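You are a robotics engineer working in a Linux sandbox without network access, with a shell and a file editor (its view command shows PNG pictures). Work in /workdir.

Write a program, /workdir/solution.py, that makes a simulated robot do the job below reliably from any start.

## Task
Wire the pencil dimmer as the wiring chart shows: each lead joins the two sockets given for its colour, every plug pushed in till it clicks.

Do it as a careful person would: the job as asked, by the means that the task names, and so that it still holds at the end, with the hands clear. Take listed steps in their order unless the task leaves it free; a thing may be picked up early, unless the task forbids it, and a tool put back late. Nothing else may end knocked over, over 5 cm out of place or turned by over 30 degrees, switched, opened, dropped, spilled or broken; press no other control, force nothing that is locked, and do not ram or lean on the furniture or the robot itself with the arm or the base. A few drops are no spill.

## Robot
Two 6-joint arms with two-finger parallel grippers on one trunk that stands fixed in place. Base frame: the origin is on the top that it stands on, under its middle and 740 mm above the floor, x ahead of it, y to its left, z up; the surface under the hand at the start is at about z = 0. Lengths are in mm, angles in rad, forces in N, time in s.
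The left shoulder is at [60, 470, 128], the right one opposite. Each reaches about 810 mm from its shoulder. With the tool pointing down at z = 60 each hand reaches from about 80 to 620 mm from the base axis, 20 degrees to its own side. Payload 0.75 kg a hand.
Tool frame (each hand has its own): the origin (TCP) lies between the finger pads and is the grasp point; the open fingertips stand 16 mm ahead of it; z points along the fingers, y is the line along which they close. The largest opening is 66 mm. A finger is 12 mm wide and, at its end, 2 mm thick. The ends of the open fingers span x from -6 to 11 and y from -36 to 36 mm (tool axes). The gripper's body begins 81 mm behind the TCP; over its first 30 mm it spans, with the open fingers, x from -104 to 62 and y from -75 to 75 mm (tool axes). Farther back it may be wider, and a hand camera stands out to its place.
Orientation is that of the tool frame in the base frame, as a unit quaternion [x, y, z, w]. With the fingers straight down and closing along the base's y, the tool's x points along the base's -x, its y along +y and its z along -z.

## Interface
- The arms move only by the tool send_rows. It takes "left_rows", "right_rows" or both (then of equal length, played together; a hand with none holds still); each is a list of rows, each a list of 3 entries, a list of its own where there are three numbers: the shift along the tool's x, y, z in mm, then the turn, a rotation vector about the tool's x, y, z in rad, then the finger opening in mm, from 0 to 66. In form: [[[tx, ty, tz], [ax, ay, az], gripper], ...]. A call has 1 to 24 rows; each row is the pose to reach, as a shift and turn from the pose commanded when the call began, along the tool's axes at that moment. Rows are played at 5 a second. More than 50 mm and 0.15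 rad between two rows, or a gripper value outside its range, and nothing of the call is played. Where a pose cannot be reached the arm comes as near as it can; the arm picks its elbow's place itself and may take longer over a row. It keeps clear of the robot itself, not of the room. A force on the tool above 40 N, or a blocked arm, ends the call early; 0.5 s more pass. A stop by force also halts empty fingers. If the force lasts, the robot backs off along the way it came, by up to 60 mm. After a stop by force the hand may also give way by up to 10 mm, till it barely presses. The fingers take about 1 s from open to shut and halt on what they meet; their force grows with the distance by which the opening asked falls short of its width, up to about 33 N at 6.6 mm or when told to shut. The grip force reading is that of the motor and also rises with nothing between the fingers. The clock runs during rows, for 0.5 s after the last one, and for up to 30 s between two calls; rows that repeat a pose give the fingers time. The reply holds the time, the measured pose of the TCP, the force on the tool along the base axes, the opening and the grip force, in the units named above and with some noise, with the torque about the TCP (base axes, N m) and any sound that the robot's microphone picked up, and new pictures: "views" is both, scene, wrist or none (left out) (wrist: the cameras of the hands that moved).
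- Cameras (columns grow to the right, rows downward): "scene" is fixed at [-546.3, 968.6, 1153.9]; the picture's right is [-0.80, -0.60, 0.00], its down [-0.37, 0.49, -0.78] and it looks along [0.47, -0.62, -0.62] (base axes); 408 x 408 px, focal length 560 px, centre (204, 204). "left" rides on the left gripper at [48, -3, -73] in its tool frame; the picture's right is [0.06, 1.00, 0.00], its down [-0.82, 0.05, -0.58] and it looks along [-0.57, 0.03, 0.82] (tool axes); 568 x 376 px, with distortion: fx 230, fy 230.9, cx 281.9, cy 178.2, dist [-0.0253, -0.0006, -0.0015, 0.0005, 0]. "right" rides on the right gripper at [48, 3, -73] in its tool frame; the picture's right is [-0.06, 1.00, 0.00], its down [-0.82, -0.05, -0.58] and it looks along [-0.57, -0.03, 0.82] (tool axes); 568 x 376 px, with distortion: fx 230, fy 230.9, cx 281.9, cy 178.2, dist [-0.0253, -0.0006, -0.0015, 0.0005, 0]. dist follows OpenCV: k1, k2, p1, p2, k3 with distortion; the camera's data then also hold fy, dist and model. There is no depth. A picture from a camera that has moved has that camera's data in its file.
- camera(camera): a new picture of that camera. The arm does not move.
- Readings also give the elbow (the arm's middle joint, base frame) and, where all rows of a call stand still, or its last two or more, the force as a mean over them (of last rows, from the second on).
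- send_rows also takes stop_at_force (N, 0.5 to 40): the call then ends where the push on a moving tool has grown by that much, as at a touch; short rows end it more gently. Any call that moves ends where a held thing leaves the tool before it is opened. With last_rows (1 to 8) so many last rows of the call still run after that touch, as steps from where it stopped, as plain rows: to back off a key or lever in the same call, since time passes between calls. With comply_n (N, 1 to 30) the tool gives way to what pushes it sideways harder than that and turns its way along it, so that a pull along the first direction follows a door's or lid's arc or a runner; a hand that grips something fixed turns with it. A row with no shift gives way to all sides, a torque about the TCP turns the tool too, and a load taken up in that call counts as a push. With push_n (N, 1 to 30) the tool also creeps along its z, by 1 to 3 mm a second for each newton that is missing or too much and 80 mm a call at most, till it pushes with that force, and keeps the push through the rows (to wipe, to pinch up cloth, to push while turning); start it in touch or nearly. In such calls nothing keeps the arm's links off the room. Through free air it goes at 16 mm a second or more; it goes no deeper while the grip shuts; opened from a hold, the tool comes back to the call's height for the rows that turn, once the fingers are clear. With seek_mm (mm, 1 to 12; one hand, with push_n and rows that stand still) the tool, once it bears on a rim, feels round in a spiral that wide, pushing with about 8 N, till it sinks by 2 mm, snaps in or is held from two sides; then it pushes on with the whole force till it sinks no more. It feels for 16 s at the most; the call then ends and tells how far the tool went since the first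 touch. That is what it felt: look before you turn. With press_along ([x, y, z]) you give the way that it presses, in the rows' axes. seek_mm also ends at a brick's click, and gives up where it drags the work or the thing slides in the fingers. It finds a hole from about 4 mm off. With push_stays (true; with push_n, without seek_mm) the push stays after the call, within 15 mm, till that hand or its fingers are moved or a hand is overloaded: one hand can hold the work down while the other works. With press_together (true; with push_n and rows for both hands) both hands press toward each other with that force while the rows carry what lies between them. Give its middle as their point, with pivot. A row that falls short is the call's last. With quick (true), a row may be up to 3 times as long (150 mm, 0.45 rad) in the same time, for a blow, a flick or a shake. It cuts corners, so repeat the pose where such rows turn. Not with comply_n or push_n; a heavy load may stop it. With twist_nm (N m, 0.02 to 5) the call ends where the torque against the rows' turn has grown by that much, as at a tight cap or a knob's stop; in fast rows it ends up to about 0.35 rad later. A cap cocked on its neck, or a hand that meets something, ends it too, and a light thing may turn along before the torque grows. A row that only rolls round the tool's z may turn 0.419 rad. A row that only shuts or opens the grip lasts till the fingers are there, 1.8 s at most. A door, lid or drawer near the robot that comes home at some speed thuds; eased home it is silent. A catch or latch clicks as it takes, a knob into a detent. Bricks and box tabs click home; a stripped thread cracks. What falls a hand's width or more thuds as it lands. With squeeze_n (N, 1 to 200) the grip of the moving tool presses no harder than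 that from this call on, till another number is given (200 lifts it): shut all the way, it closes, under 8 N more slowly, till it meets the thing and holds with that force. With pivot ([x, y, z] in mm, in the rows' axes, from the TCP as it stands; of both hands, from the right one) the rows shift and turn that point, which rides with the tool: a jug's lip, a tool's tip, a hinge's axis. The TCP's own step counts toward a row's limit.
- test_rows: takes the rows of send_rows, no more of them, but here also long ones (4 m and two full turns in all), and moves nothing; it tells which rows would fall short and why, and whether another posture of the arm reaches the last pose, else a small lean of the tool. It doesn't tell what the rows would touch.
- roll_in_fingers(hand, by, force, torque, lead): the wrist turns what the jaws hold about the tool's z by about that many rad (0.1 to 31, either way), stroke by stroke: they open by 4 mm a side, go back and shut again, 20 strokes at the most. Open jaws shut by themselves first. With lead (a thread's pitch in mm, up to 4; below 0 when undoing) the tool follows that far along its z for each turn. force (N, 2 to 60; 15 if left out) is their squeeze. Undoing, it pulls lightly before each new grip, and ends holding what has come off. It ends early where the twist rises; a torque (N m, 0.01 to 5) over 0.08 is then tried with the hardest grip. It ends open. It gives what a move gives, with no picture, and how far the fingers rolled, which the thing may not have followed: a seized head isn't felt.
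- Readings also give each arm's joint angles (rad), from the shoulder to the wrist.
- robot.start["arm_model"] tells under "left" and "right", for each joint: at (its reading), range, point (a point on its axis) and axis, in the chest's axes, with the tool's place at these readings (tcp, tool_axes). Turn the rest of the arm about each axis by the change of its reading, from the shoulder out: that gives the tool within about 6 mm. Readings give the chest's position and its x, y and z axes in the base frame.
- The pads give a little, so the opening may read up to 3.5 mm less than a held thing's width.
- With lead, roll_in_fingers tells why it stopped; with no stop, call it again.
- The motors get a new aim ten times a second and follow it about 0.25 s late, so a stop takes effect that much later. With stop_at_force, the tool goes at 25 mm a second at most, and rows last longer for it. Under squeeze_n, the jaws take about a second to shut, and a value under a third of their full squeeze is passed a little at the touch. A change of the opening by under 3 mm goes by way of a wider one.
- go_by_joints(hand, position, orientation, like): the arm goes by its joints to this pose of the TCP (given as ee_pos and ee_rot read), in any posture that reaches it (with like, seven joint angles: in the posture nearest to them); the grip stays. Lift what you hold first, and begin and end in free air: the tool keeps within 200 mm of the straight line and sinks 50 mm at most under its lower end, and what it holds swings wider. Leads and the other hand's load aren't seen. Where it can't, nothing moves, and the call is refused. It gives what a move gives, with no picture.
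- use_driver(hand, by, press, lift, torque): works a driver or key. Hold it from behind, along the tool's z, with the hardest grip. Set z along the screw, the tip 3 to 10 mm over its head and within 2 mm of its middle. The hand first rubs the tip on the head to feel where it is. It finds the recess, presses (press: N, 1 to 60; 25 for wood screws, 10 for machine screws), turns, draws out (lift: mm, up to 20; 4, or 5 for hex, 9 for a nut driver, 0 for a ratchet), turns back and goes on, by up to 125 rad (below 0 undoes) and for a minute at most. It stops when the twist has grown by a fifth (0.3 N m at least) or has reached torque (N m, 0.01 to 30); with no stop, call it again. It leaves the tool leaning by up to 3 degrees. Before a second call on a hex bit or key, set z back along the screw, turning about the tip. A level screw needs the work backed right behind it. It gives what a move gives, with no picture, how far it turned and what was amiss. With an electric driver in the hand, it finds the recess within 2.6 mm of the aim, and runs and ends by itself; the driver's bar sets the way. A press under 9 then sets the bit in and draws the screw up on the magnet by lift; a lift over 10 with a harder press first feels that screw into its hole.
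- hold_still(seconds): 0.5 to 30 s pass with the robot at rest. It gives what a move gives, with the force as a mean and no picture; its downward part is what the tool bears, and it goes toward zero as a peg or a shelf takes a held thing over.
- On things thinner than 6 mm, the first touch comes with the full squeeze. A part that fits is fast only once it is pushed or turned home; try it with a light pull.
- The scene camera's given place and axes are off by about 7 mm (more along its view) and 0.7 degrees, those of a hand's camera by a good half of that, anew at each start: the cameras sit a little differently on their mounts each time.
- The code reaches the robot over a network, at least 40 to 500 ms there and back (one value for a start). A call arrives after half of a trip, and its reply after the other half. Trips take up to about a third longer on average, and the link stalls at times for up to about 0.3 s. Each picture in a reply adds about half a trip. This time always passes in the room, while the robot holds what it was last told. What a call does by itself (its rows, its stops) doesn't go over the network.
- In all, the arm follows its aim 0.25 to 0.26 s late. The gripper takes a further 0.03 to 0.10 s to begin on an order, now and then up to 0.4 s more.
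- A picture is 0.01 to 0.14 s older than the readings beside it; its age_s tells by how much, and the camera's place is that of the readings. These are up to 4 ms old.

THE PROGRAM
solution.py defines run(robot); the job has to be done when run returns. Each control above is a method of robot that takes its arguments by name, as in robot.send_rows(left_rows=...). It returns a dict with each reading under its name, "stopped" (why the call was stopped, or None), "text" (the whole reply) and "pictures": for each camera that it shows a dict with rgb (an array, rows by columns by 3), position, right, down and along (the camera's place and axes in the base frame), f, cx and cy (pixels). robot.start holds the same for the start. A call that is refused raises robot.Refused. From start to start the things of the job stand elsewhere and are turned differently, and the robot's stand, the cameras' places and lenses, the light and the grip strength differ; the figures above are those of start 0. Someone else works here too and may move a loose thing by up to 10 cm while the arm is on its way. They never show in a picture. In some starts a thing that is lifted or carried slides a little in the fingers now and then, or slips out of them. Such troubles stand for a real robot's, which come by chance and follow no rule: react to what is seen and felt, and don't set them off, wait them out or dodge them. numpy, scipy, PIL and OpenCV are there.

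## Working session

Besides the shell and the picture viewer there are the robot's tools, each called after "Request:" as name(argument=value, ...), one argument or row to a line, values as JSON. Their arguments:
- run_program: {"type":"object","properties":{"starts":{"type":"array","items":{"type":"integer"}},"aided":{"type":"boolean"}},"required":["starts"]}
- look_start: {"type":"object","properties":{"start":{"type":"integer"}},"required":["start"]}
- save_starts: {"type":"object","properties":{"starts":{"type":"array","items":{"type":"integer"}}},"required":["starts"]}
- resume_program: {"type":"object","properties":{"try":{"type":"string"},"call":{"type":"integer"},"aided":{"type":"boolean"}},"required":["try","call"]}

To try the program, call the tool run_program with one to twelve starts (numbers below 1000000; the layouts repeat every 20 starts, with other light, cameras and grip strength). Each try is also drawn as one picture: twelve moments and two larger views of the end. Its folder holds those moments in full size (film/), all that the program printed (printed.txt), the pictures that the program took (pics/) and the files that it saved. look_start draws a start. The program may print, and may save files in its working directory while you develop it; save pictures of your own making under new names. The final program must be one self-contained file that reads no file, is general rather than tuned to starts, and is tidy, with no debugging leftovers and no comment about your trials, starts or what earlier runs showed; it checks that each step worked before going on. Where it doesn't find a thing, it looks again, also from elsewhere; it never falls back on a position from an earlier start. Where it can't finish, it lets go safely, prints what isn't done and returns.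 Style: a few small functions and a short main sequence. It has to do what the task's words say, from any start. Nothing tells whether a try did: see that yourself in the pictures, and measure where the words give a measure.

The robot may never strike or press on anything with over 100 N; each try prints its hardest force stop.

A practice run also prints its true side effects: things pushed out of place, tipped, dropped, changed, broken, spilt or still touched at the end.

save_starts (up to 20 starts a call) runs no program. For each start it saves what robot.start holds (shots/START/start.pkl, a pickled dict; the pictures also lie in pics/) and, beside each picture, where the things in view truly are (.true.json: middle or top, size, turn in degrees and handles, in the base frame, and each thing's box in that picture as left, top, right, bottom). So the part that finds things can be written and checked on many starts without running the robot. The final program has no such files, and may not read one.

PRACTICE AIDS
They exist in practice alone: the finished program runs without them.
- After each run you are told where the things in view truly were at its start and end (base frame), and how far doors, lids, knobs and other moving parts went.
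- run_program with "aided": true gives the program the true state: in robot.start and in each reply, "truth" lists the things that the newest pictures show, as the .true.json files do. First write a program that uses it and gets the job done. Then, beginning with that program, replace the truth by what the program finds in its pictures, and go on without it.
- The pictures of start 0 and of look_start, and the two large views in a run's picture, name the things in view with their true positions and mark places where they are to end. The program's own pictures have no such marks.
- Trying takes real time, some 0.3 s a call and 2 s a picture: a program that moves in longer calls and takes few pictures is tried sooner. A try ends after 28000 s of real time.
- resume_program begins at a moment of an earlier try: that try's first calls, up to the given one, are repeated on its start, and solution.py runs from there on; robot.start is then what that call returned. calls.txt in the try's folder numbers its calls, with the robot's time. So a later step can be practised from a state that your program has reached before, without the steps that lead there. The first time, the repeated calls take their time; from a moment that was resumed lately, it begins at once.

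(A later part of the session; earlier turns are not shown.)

View /workdir/tmp/v.png

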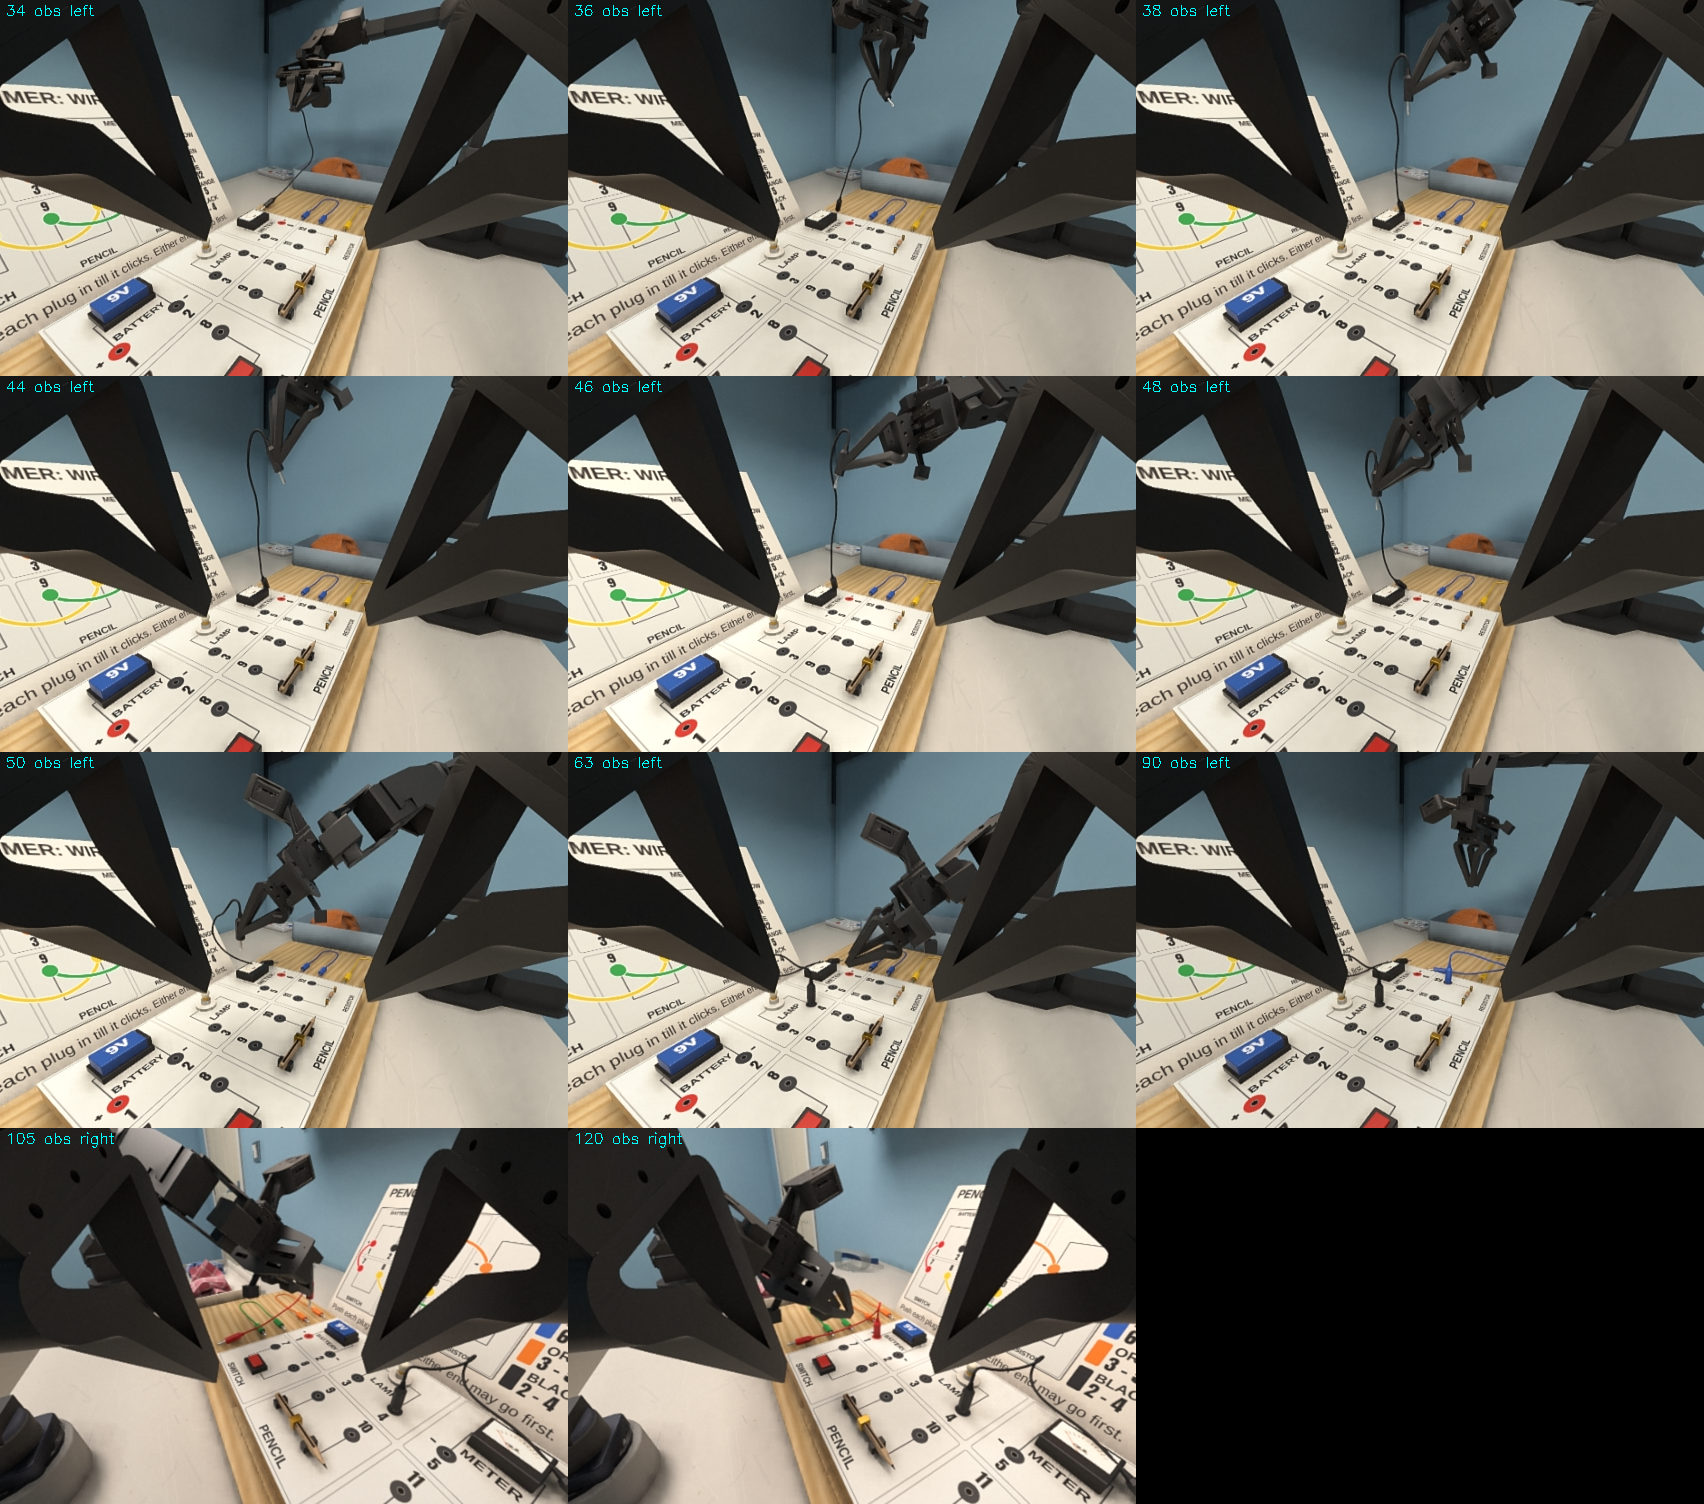

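```bash
cd /workdir && ls . dev runs shots | head -100 && wc -l dev/*.py && cat dev/lib.py
```

```text
.:
dev
pics
runs
shots
solution.py
start0
tmp

dev:
aid.py
base.py
cal1.py
cal2.py
e1.py
e2.py
e3.py
e4.py
e5.py
fin1.py
fin2.py
geo1.py
geo2.py
geo3.py
lib.py
mk.py
show.py

runs:
002_start1
003_start0
004_start0
004_start17
004_start3
005_start0
006_start0
007_start0
008_start0
009_start0

shots:
0
1
10
11
12
13
14
15
16
17
18
19
2
3
4
5
6
7
8
9
   41 dev/aid.py
   85 dev/base.py
   49 dev/cal1.py
   41 dev/cal2.py
   25 dev/e1.py
   30 dev/e2.py
   25 dev/e3.py
   29 dev/e4.py
   30 dev/e5.py
   14 dev/fin1.py
   33 dev/fin2.py
   59 dev/geo1.py
   30 dev/geo2.py
   21 dev/geo3.py
  263 dev/lib.py
   33 dev/mk.py
   21 dev/show.py
  829 total
import itertools
import pickle
import cv2
import numpy as np
from scipy.spatial.transform import Rotation

np.set_printoptions(precision=2, suppress=True, linewidth=200)
LOG = []
NOTES = []
def note(*a):
    NOTES.append(' '.join(str(x) for x in a))
def save():
    pickle.dump(LOG, open('log.pkl', 'wb'))
    open('notes.txt', 'w').write('\n'.join(NOTES) + '\n')

SHOULDER = {'left': np.array([60., 470., 128.]), 'right': np.array([60., -470., 128.])}
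UPPER_ARM, FOREARM, WRIST_TO_TCP = np.array([59.55, 0., 300.]), 300., 199.8
LIMITS = np.array([[-3.054, 3.054], [-1.815, 1.221], [0.3, 3.106], [-3.054, 3.054], [0., 2.199], [-3.054, 3.054]])
SOCKETS = np.array([[x, y, 0.] for x in (32, -32) for y in (150, 90, 30, -30, -90, -150)])
UP = np.array([0., 0., 1.])

def unit(v): return v / np.linalg.norm(v, axis=-1, keepdims=True)
def rotm(v): return cv2.Rodrigues(np.asarray(v, float))[0]
def rotv(m): return Rotation.from_matrix(m).as_rotvec()
def rot_y(a): return rotm([0, a, 0])
def rot_z(a): return rotm([0, 0, a])

def leaning(az, tilt):
    return rot_z(np.radians(az)) @ rot_y(np.pi - np.radians(tilt))

def chain(side, q):
    waist = rot_z(q[0])
    elbow = SHOULDER[side] + waist @ rot_y(q[1]) @ UPPER_ARM
    fore = waist @ rot_y(q[1] + q[2]) @ rot_z(q[3])
    wrist = elbow + FOREARM * fore[:, 2]
    tool = fore @ rot_y(q[4]) @ rot_z(q[5])
    return elbow, wrist, tool, np.array([UP, waist[:, 1], waist[:, 1], fore[:, 2], fore[:, 1], tool[:, 2]])

def forward(side, q):
    _, wrist, tool, _ = chain(side, q)
    return wrist + WRIST_TO_TCP * tool[:, 2], tool

def weight_torques(side, q):
    elbow, wrist, tool, axes = chain(side, q)
    pivots = np.array([SHOULDER[side], SHOULDER[side], elbow, wrist, wrist, wrist])
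    return 0.007 * np.sum(np.cross(UP, wrist + tool @ [-15, 0, 95] - pivots) * axes, axis=1)

def inverse(side, p, R):
    w = p - WRIST_TO_TCP * R[:, 2] - SHOULDER[side]
    upper, crank = np.linalg.norm(UPPER_ARM), np.arctan2(UPPER_ARM[0], UPPER_ARM[2])
    bend = np.arccos(np.clip((w @ w - upper ** 2 - FOREARM ** 2) / (2 * upper * FOREARM), -1, 1))
    q0 = np.arctan2(w[1], w[0])
    q1 = np.arctan2(np.hypot(*w[:2]), w[2]) - np.arctan2(FOREARM * np.sin(bend), upper + FOREARM * np.cos(bend)) - crank
    q2 = bend + crank
    m = (rot_z(q0) @ rot_y(q1 + q2)).T @ R
    return np.array([q0, q1, q2, np.arctan2(m[1, 2], m[0, 2]), np.arccos(np.clip(m[2, 2], -1, 1)), np.arctan2(m[2, 1], -m[2, 0])])

def slack(q):
    return min((q - LIMITS[:, 0]).min(), (LIMITS[:, 1] - q).min())

class View:
    def __init__(s, pic, place, axes):
        s.rgb, s.place, s.axes = pic['rgb'], place, axes
        s.K = np.array([[pic['f'], 0, pic['cx']], [0, pic.get('fy', pic['f']), pic['cy']], [0, 0, 1.]])
        s.dist = np.array(pic.get('dist', np.zeros(5)), float)
    def pixels(s, points):
        points = np.asarray(points, float)
        c = (points - s.place) @ s.axes
        x, y = (np.clip(c[..., i] / np.maximum(c[..., 2], 1e-3), -2, 2) for i in (0, 1))
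        k1, k2, p1, p2, k3 = s.dist
        r = x * x + y * y
        g = 1 + r * (k1 + r * (k2 + r * k3))
        u = x * g + 2 * p1 * x * y + p2 * (r + 2 * x * x)
        v = y * g + p1 * (r + 2 * y * y) + 2 * p2 * x * y
        return np.stack([u * s.K[0, 0] + s.K[0, 2], v * s.K[1, 1] + s.K[1, 2]], -1)
    def rays(s, uv):
        n = cv2.undistortPoints(np.array(uv, float).reshape(-1, 1, 2), s.K, s.dist)[:, 0]
        return unit(np.c_[n, np.ones(len(n))]) @ s.axes.T
    def on_plane(s, uv, z):
        r = s.rays(uv)
        return s.place + r * (z - s.place[2]) / np.minimum(r[:, 2:], -1e-3)
    def sample(s, points):
        return cv2.remap(s.rgb, s.pixels(points).astype(np.float32), None, cv2.INTER_LINEAR)

def find_discs(view):
    g = view.rgb[..., 1].astype(np.float32)
    paper = cv2.morphologyEx(cv2.GaussianBlur(g, (0, 0), 1), cv2.MORPH_CLOSE, np.ones((55, 55)))
    dark = (cv2.resize(g / (paper + 1), None, fx=2, fy=2) < 0.66).astype(np.uint8)
    for c in cv2.findContours(dark, cv2.RETR_LIST, cv2.CHAIN_APPROX_NONE)[0]:
        if cv2.contourArea(c) < 700:
            cv2.drawContours(dark, [c], -1, 1, -1)
    dark = cv2.morphologyEx(dark, cv2.MORPH_OPEN, cv2.getStructuringElement(cv2.MORPH_ELLIPSE, (9, 9)))
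    out = []
    for c in cv2.findContours(dark, cv2.RETR_LIST, cv2.CHAIN_APPROX_NONE)[0]:
        if not 100 < cv2.contourArea(c) < 12000: continue
        rim = view.on_plane((c[:, 0] + .5) / 2 - .5, 0)[:, :2].astype(np.float32)
        mid, (a, b), _ = cv2.fitEllipse(rim)
        if 12 < a and b < 23 and a > .7 * b and abs(cv2.contourArea(rim) / (np.pi * a * b / 4) - 1) < .025:
            uv = view.pixels([*mid, 0])
            col = view.sample(np.array([[[mid[0] + dx, mid[1] + dy, 0] for dx in (-4, 4) for dy in (-4, 4)]]))[0].mean(0)
            out.append([*uv, col[0] > 1.5 * col[1]])
    return np.array(out).reshape(-1, 3)

def fingertip_corners(pics):
    g = np.max([cv2.GaussianBlur(p.astype(np.float32).mean(2), (0, 0), .6) for p in pics], 0)
    x0, y0 = 130, 70
    g = cv2.resize(g[y0:230, x0:440], None, fx=4, fy=4)
    lo, hi = np.percentile(g, [8, 70])
    cs = sorted(cv2.findContours((g < (lo + hi) / 2).astype(np.uint8), cv2.RETR_EXTERNAL, cv2.CHAIN_APPROX_NONE)[0], key=cv2.contourArea)[-2:]
    cs = sorted([(c[:, 0] + .5) / 4 - .5 + [x0, y0] for c in cs], key=lambda c: c[:, 0].mean())
    out = []
    for c, s in zip(cs, (1, -1)):
        c = np.roll(c, -np.argmax(c @ [s, -1]), 0); c = np.r_[c[:250], c[-250:]]
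        d = np.linalg.norm(c - c[0], axis=1); k = (c - c[0]) @ [s, 1] > 0
        def line(m):
            v = cv2.fitLine(c[m].astype(np.float32), cv2.DIST_HUBER, 0, .01, .01).ravel()
            return np.cross([v[2], v[3], 1], [v[0], v[1], 0])
        a, b, e = line(k & (d > 26) & (d < 48)), line(k & (d > 3) & (d < 15)), line(~k & (d > 6) & (d < 30))
        out += [u[:2] / u[2] for u in (np.cross(a, b), np.cross(b, e))]
    return np.array(out)

# calibration: joint zero 0:6, sag 6:12, play 12:18, camera shift 18:21, camera turn 21:24, panel place 24:27, panel turn 27:30
SPREAD = np.r_[[.03] * 3, [.05] * 3, 1e-6, .004, .008, [.02] * 3, [.0015] * 3, [.005] * 3, [4] * 3, [.007] * 3, 60, 60, 2, .006, .006, .1]

STICTION = np.array([.003, .012, .009, .004, .005, .004])
class Arm:
    def __init__(s, robot, side):
        s.robot, s.side = robot, side
        s.sign = 1 if side == 'left' else -1
        s.take(robot.start)
        s.aim = s.q.copy()
        s.grip = 66.
        s.droop = np.zeros(6)
        s.cal = np.zeros(30); s.cal[24:27] = [335, -95, 36]
        s.cov = np.diag(SPREAD ** 2)
        pic = robot.start['pictures'].get(side) or robot.camera(camera=side)['pictures'][side]
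        p, R = forward(side, s.q)
        s.mount = R.T @ (pic['position'] - p)
        s.mount_axes = R.T @ np.array([pic['right'], pic['down'], pic['along']]).T
        s.tips = np.array([2.75, 0, 16]) - s.mount
    def take(s, r):
        s.r = r
        s.q = inverse(s.side, np.array(r[s.side + '_ee_pos']), Rotation.from_quat(r[s.side + '_ee_rot']).as_matrix())
        s.F = np.array(r.get(s.side + '_mean force', r[s.side + '_force']))
        s.width = r[s.side + '_grip_width']
    def offsets(s, q, cal):
        return cal[:6] + cal[6:12] * weight_torques(s.side, q) + cal[12:18]
    def eye(s, q, cal):
        p, R = forward(s.side, q + s.offsets(q, cal))
        back = rotm(cal[27:30]).T
        return back @ (p + R @ (s.mount + cal[18:21]) - cal[24:27]), back @ R
    def hand(s, q=None):
        p, R = s.eye(s.q if q is None else q, s.cal)
        return p + R @ s.tips, R
    def joints(s, p, R):
        turn = rotm(s.cal[27:30])
        q = inverse(s.side, turn @ (p - R @ (s.tips + s.mount + s.cal[18:21])) + s.cal[24:27], turn @ R)
        return q - s.offsets(q - s.cal[:6], s.cal)
    def view(s, pic, cal=None):
        cal = s.cal if cal is None else cal
        p, R = s.eye(s.q, cal)
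        return View(pic, p, R @ rotm(cal[21:24]) @ s.mount_axes)
    def log(s, tag, r):
        LOG.append(dict(tag=tag, side=s.side, r=r, state={k: np.copy(v) for k, v in s.__dict__.items() if k not in ('robot', 'r', 'side')}))
    def play(s, path, tag='', **kw):
        p0, R0 = forward(s.side, s.aim)
        poses = [forward(s.side, q) for q in path]
        rows = [[(R0.T @ (p - p0)).tolist(), rotv(R0.T @ R).tolist(), float(s.grip)] for p, R in poses]
        r = s.robot.send_rows(**{s.side + '_rows': rows}, **kw)
        s.take(r)
        extra = [l for l in r['text'].split('\n') if not l.startswith(('time_s', 'left_', 'right_', 'chest', 'left joints', 'right joints', 'stops so far'))]
        s.aim = s.q.copy() if r['stopped'] or 'out of reach' in r['text'] else np.array(path[-1])
        note(len(LOG), tag, s.side[0], r['time_s'], 'hand', s.hand()[0], 'lag', np.round((s.aim - s.q) * 1000), 'F', s.F, 'w', s.width, *extra)
        s.log(tag, r)
        return r
    def swing(s, q, tag='', hold=0, **kw):
        if slack(q) < 0.01: note('LIMIT', q); raise RuntimeError(f'limit {q}')
        for n in range(1, 100):
            path = np.linspace(s.aim, q, n + 1)
            poses = [forward(s.side, x) for x in path]
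            if all(np.linalg.norm(a[0] - b[0]) < 40 and np.linalg.norm(rotv(a[1].T @ b[1])) < .125 for a, b in zip(poses, poses[1:])): break
        path = list(path[1:]) + [q] * hold
        while len(path) > 14:
            s.play(path[:12], tag); path = path[12:]
        return s.play(path, tag, **kw)
    def go(s, p, R, tag='', **kw):
        return s.swing(s.joints(np.array(p, float), R), tag, **kw)
    def nudge(s, p, R, tag='', **kw):
        """One step toward a pose; each joint is aimed past its goal by what its friction takes."""
        q = s.joints(np.array(p, float), R)
        miss = q - s.q
        lead = STICTION * np.clip(miss / .002, -1, 1)
        before = s.q
        r = s.swing(q + s.droop + lead, tag, **kw)
        if not r['stopped']:
            s.droop += np.where(abs(miss) > .002, .4, 0) * np.clip(q - s.q, -.008, .008)
        return r
    def settle(s, p, R, tag='', tol=1., n=6):
        for _ in range(n):
            s.nudge(p, R, tag)
            if np.linalg.norm(s.hand()[0] - p) < tol: break
    def look(s, tag='', first=False):
        r = s.robot.camera(camera=s.side)
        pic = r['pictures'][s.side]
        R = np.array([pic['right'], pic['down'], pic['along']]).T @ s.mount_axes.T
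        s.q = inverse(s.side, pic['position'] - R @ s.mount, R)
        s.align(pic, first)
        s.log(tag, r)
        return s.view(pic)
    def align(s, pic, first=False):
        view = s.view(pic)
        discs = find_discs(view)
        if len(discs) == 0: return
        at = view.on_plane(discs[:, :2], 0) @ [1, 1j, 0]
        grid = SOCKETS @ [1, 1j, 0]
        red = np.isin(np.arange(12), (0, 5))
        wrong = 99 * (red[:, None] != discs[None, :, 2])
        best = (0, np.abs(grid[:, None] - at) + wrong)
        best = (np.exp(-(best[1].min(1) / 8) ** 2).sum(), best[1])
        for a, b in itertools.combinations(range(len(at)), 2):
            for i, j in itertools.permutations(range(12), 2):
                k = (grid[i] - grid[j]) / (at[a] - at[b])
                if abs(abs(k) - 1) > .15 or abs(np.angle(k)) > .3 or abs(grid[i] - at[a]) > (150 if first else 28): continue
                d = np.abs(grid[:, None] - ((at - at[a]) * k + grid[i])) + wrong
                sc = np.exp(-(d.min(1) / 8) ** 2).sum() - 1.5
                if sc > best[0]: best = (sc, d)
        ok = best[1].min(1) < 10
        if not ok.any(): return
        uv = discs[best[1].argmin(1)[ok], :2]
        s.cal[12:18] *= .7; s.cov[12:18] *= .7; s.cov[:, 12:18] *= .7
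        s.cov[12:18, 12:18] += np.diag(.5 * SPREAD[12:18] ** 2)
        before = s.hand()
        f = lambda c: (s.view(pic, c).pixels(SOCKETS[ok]) - uv).ravel()
        cal = s.cal.copy(); e0 = f(cal)
        for it in range(5):
            e = f(cal)
            J = np.array([(f(cal + d) - e) for d in np.diag(SPREAD * 1e-3)]).T / (SPREAD * 1e-3)
            var = .25 ** 2 + (np.repeat((e.reshape(-1, 2) ** 2).sum(1), 2) if it > 1 else 1 + 0 * e)
            gain = s.cov @ J.T @ np.linalg.inv(J @ s.cov @ J.T + np.diag(var))
            cal = s.cal + gain @ (J @ (cal - s.cal) - e)
        s.cal, s.cov = cal, s.cov - gain @ J @ s.cov
        s.cov = (s.cov + s.cov.T) / 2
        note('  align', s.side, len(discs), np.where(ok)[0] + 1, 'px %.2f -> %.2f' % (abs(e0).mean(), abs(f(cal)).mean()), 'moved', s.hand()[0] - before[0], np.degrees(rotv(s.hand()[1] @ before[1].T)))
    def find_tips(s, views):
        uv = fingertip_corners([v.rgb for v in views])
        v = views[-1]
        ray = v.rays(uv) @ v.axes @ (rotm(s.cal[21:24]) @ s.mount_axes).T
        ray /= ray[:, 2:]
        s.tips = ray.mean(0) * s.width / (ray[2:, 1] - ray[:2, 1]).mean()
        note('tips', s.tips, s.tips + s.mount + s.cal[18:21])
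    def park(s):
        s.swing(inverse(s.side, np.array([300, s.sign * 330, 220.]), leaning(0, 0)), 'park')
    def calibrate(s):
        views = []
        g = s.sign
        for k, (p, az, tl) in enumerate((([-20, 100, 150], 0, -5), ([-20, 100, 110], 70, 0), ([-90, 100, 90], 10, 30), ([0, 150, 90], -20, -25), ([0, 190, 90], -80, -40))):
            p, R = np.array(p) * [1., g, 1], leaning(-g * az, tl)
            while slack(s.joints(p, R)) < .25: p += [-3, g * 10, 0]
            s.go(p, R, 'cal', hold=1)
            views.append(s.look('cal', first=k == 0))
        s.find_tips(views)
    def to_panel(s, p):
        return np.array(p) - [335, -95, 36]
```

```bash
cd /workdir && cat dev/mk.py dev/aid.py dev/e5.py dev/show.py
```

```text
"""mk.py exp.py [run call]: build solution.py, with the arms' state at that call embedded"""
import sys,pickle,base64,glob
sys.path.insert(0,'/workdir/dev')
src=open('/workdir/dev/lib.py').read()
if len(sys.argv)>2:
    d=glob.glob(f'/workdir/runs/{sys.argv[2]}*')[0]
    L=pickle.load(open(d+'/log.pkl','rb'))
    total=int(open(d+'/calls.txt').read().strip().split('\n')[-1].split()[0])
    L=L[:len(L)-(total-int(sys.argv[3]))]
    st={}
    old=open(d+'/solution.py').read()
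    if 'STATE = ' in old: st=pickle.loads(base64.b64decode(eval(old.split('STATE = ')[1].split('\n')[0])))
    st.update({e['side']:e['state'] for e in L})
    src+=f'''
import base64
STATE = {base64.b64encode(pickle.dumps(st))!r}
def arms(robot):
    out = []
    for side in ('left', 'right'):
        a = Arm.__new__(Arm); a.robot, a.side = robot, side
        a.__dict__.update({{k: (v if v.ndim else v.item()) for k, v in pickle.loads(base64.b64decode(STATE))[side].items()}})
        out.append(a)
    return out
'''
else:
    src+='''
def arms(robot):
    L, R = Arm(robot, 'left'), Arm(robot, 'right')
    for A in (L, R): A.align(robot.start['pictures'][A.side], True)
    R.park(); L.calibrate(); L.park(); R.calibrate(); R.park()
    return L, R
'''
open('/workdir/solution.py','w').write(src+''.join(open('/workdir/dev/'+f).read() for f in sys.argv[1].split(',')))
def true_plugs(A, colour, r=None):
    tr = (r or A.r)['truth']
    lead = [t for t in tr if t['name'] == colour + ' patch lead']
    out = []
    for t in tr:
        if t['name'] == colour + ' banana plug' and lead:
            c = np.array(t['centre']); k = np.array(lead[0]['corners'])
            tail = k[np.argmin(abs(np.linalg.norm(k - c, axis=1) - 28))]
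            out.append((A.to_panel(c), unit(c - tail), t['tilt']))
    return out, (A.to_panel(lead[0]['centre']), lead[0]['top_z'] - 36) if lead else None
def grasp_frame(axis, alpha, side):
    side = unit(side - axis * (side @ axis)); a = np.radians(alpha)
    z = np.cos(a) * axis - np.sin(a) * side; x = np.sin(a) * axis + np.cos(a) * side
    return np.column_stack([x, np.cross(z, x), z])
def pick(A, c, ax, alpha=48):
    c, ax = np.array(c, float), np.array(ax, float)
    R = grasp_frame(ax, alpha, UP); p = c - ax * 1 - UP * .5
    A.grip = 30
    A.go(p + UP * 110, grasp_frame(ax, 70, UP), 'pre')
    A.go(p + UP * 40, R, 'hover'); A.look('hover')
    for z in (20, 8, 2, 0): A.nudge(p + UP * z, R, 'down')
    A.grip = 0; A.play([A.aim], 'shut')
    h, Rh = A.hand()
    A.pin = Rh.T @ (c + 25.5 * ax - h) * [1, 0, 1]; A.axis = unit(Rh.T @ ax * [1, 0, 1])
    A.go(p + UP * 60, R, 'lift')
    return R
def upright(A, az):
    return leaning(az, np.degrees(np.arctan2(A.axis[0], A.axis[2])))
def insert(A, n, az):
    R = upright(A, az); p = SOCKETS[n - 1] - R @ A.pin
    A.go(p + UP * 25, R, 'over'); A.look('over')
    for z in (14, 8, 3, 0, -3, -8): A.nudge(p + UP * z, R, f'z{z}')
    dr = A.droop.copy()
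    if A.hand()[0][2] > p[2] - 3:
        A.play([A.aim] * 2, 'seek', seek_mm=6, push_n=16, press_along=(forward(A.side, A.aim)[1].T @ -UP).tolist())
    else:
        for z in (-14, -20, -24):
            r = A.nudge(p + UP * z, R, f'z{z}'); A.droop = dr.copy()
            if 'snap' in r['text']: break
    A.swing(A.q, 'relax'); A.grip = 30; A.play([A.aim], 'open')
    A.go(p - R[:, 2] * 80, R, 'back')
def run(robot):
    L, R = arms(robot)
    def T(A, c, tag='obs'):
        A.look(tag); note('TRUTH', tag, *true_plugs(A, c, LOG[-1]['r']))
    try:
        L.go([-120, 130, 150], leaning(-65, 35), 'obs')
        Rp = pick(R, [77, -241.4, -18], [0, 1, 0])
        R.go([60, -241, 220], Rp, 'high'); T(L, 'black')
        R.go([-20, -150, 230], leaning(-20, 0), 'high'); T(L, 'black')
        R.go([0, -60, 230], leaning(40, 48), 'high'); T(L, 'black')
        for k in range(4): T(L, 'black', 'x')
        R.go([0, -60, 230], leaning(40, 20), 'high'); T(L, 'black')
        R.go([0, -60, 230], leaning(40, 65), 'high'); T(L, 'black')
        R.go([32, -30, 200], leaning(20, 48), 'high'); T(L, 'black')
        R.go([32, -30, 110], leaning(20, 48), 'high'); T(L, 'black')
        insert(R, 4, 20); T(L, 'black')
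        R.go([-100, -220, 150], leaning(0, 0), 'up')
        Rp = pick(R, [-21, -241.4, -18], [0, 1, 0])
        R.go([-32, -200, 80], leaning(-80, 0), 'turn')
        R.go([-32, -150, 70], leaning(-70, 48), 'turn')
        insert(R, 12, -70); R.park(); T(L, 'blue')
        R.go([-120, -60, 150], leaning(65, 25), 'obs', )
        R.grip = 66; R.play([R.aim], 'open')
        L.park()
        Rp = pick(L, [-77, 241.4, -18], [0, -1, 0])
        L.go([-32, 200, 80], leaning(40, 0), 'turn')
        L.go([32, 150, 70], leaning(10, 48), 'turn'); T(R, 'red')
        insert(L, 1, 10); T(R, 'red')
    finally:
        save()
import sys,pickle,cv2,numpy as np,glob
def loadlog(run):
    return pickle.load(open(glob.glob(f'/workdir/runs/{int(run):03d}_*/log.pkl')[0],'rb'))
def grid(ims,cols,out):
    h=max(i.shape[0] for i in ims);w=max(i.shape[1] for i in ims)
    ims=[cv2.copyMakeBorder(i,0,h-i.shape[0],0,w-i.shape[1],0) for i in ims]
    while len(ims)%cols: ims.append(np.zeros_like(ims[0]))
    cv2.imwrite(out,np.vstack([np.hstack(ims[i:i+cols]) for i in range(0,len(ims),cols)])[...,::-1])
if __name__=='__main__':
    L=loadlog(sys.argv[1]); cols=int(sys.argv[2]); tags=sys.argv[3:]
    ims=[]
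    for i,e in enumerate(L):
        if tags and not any(e['tag'].startswith(t) or t==str(i) for t in tags): continue
        for c,p in e['r'].get('pictures',{}).items():
            im=p['rgb'].copy() if c=='scene' else p['rgb'][::-1,::-1].copy()
            cv2.putText(im,f"{i} {e['tag']} {c}",(5,15),0,0.5,(0,255,255),1); ims.append(im)
    grid(ims,cols,'/workdir/tmp/v.png'); print(len(ims))
def arm_of(e,lib):
    a=lib.Arm.__new__(lib.Arm); a.side=e['side']
    a.__dict__.update({k:(v.copy() if v.ndim else v.item()) for k,v in e['state'].items()})
    return a
```

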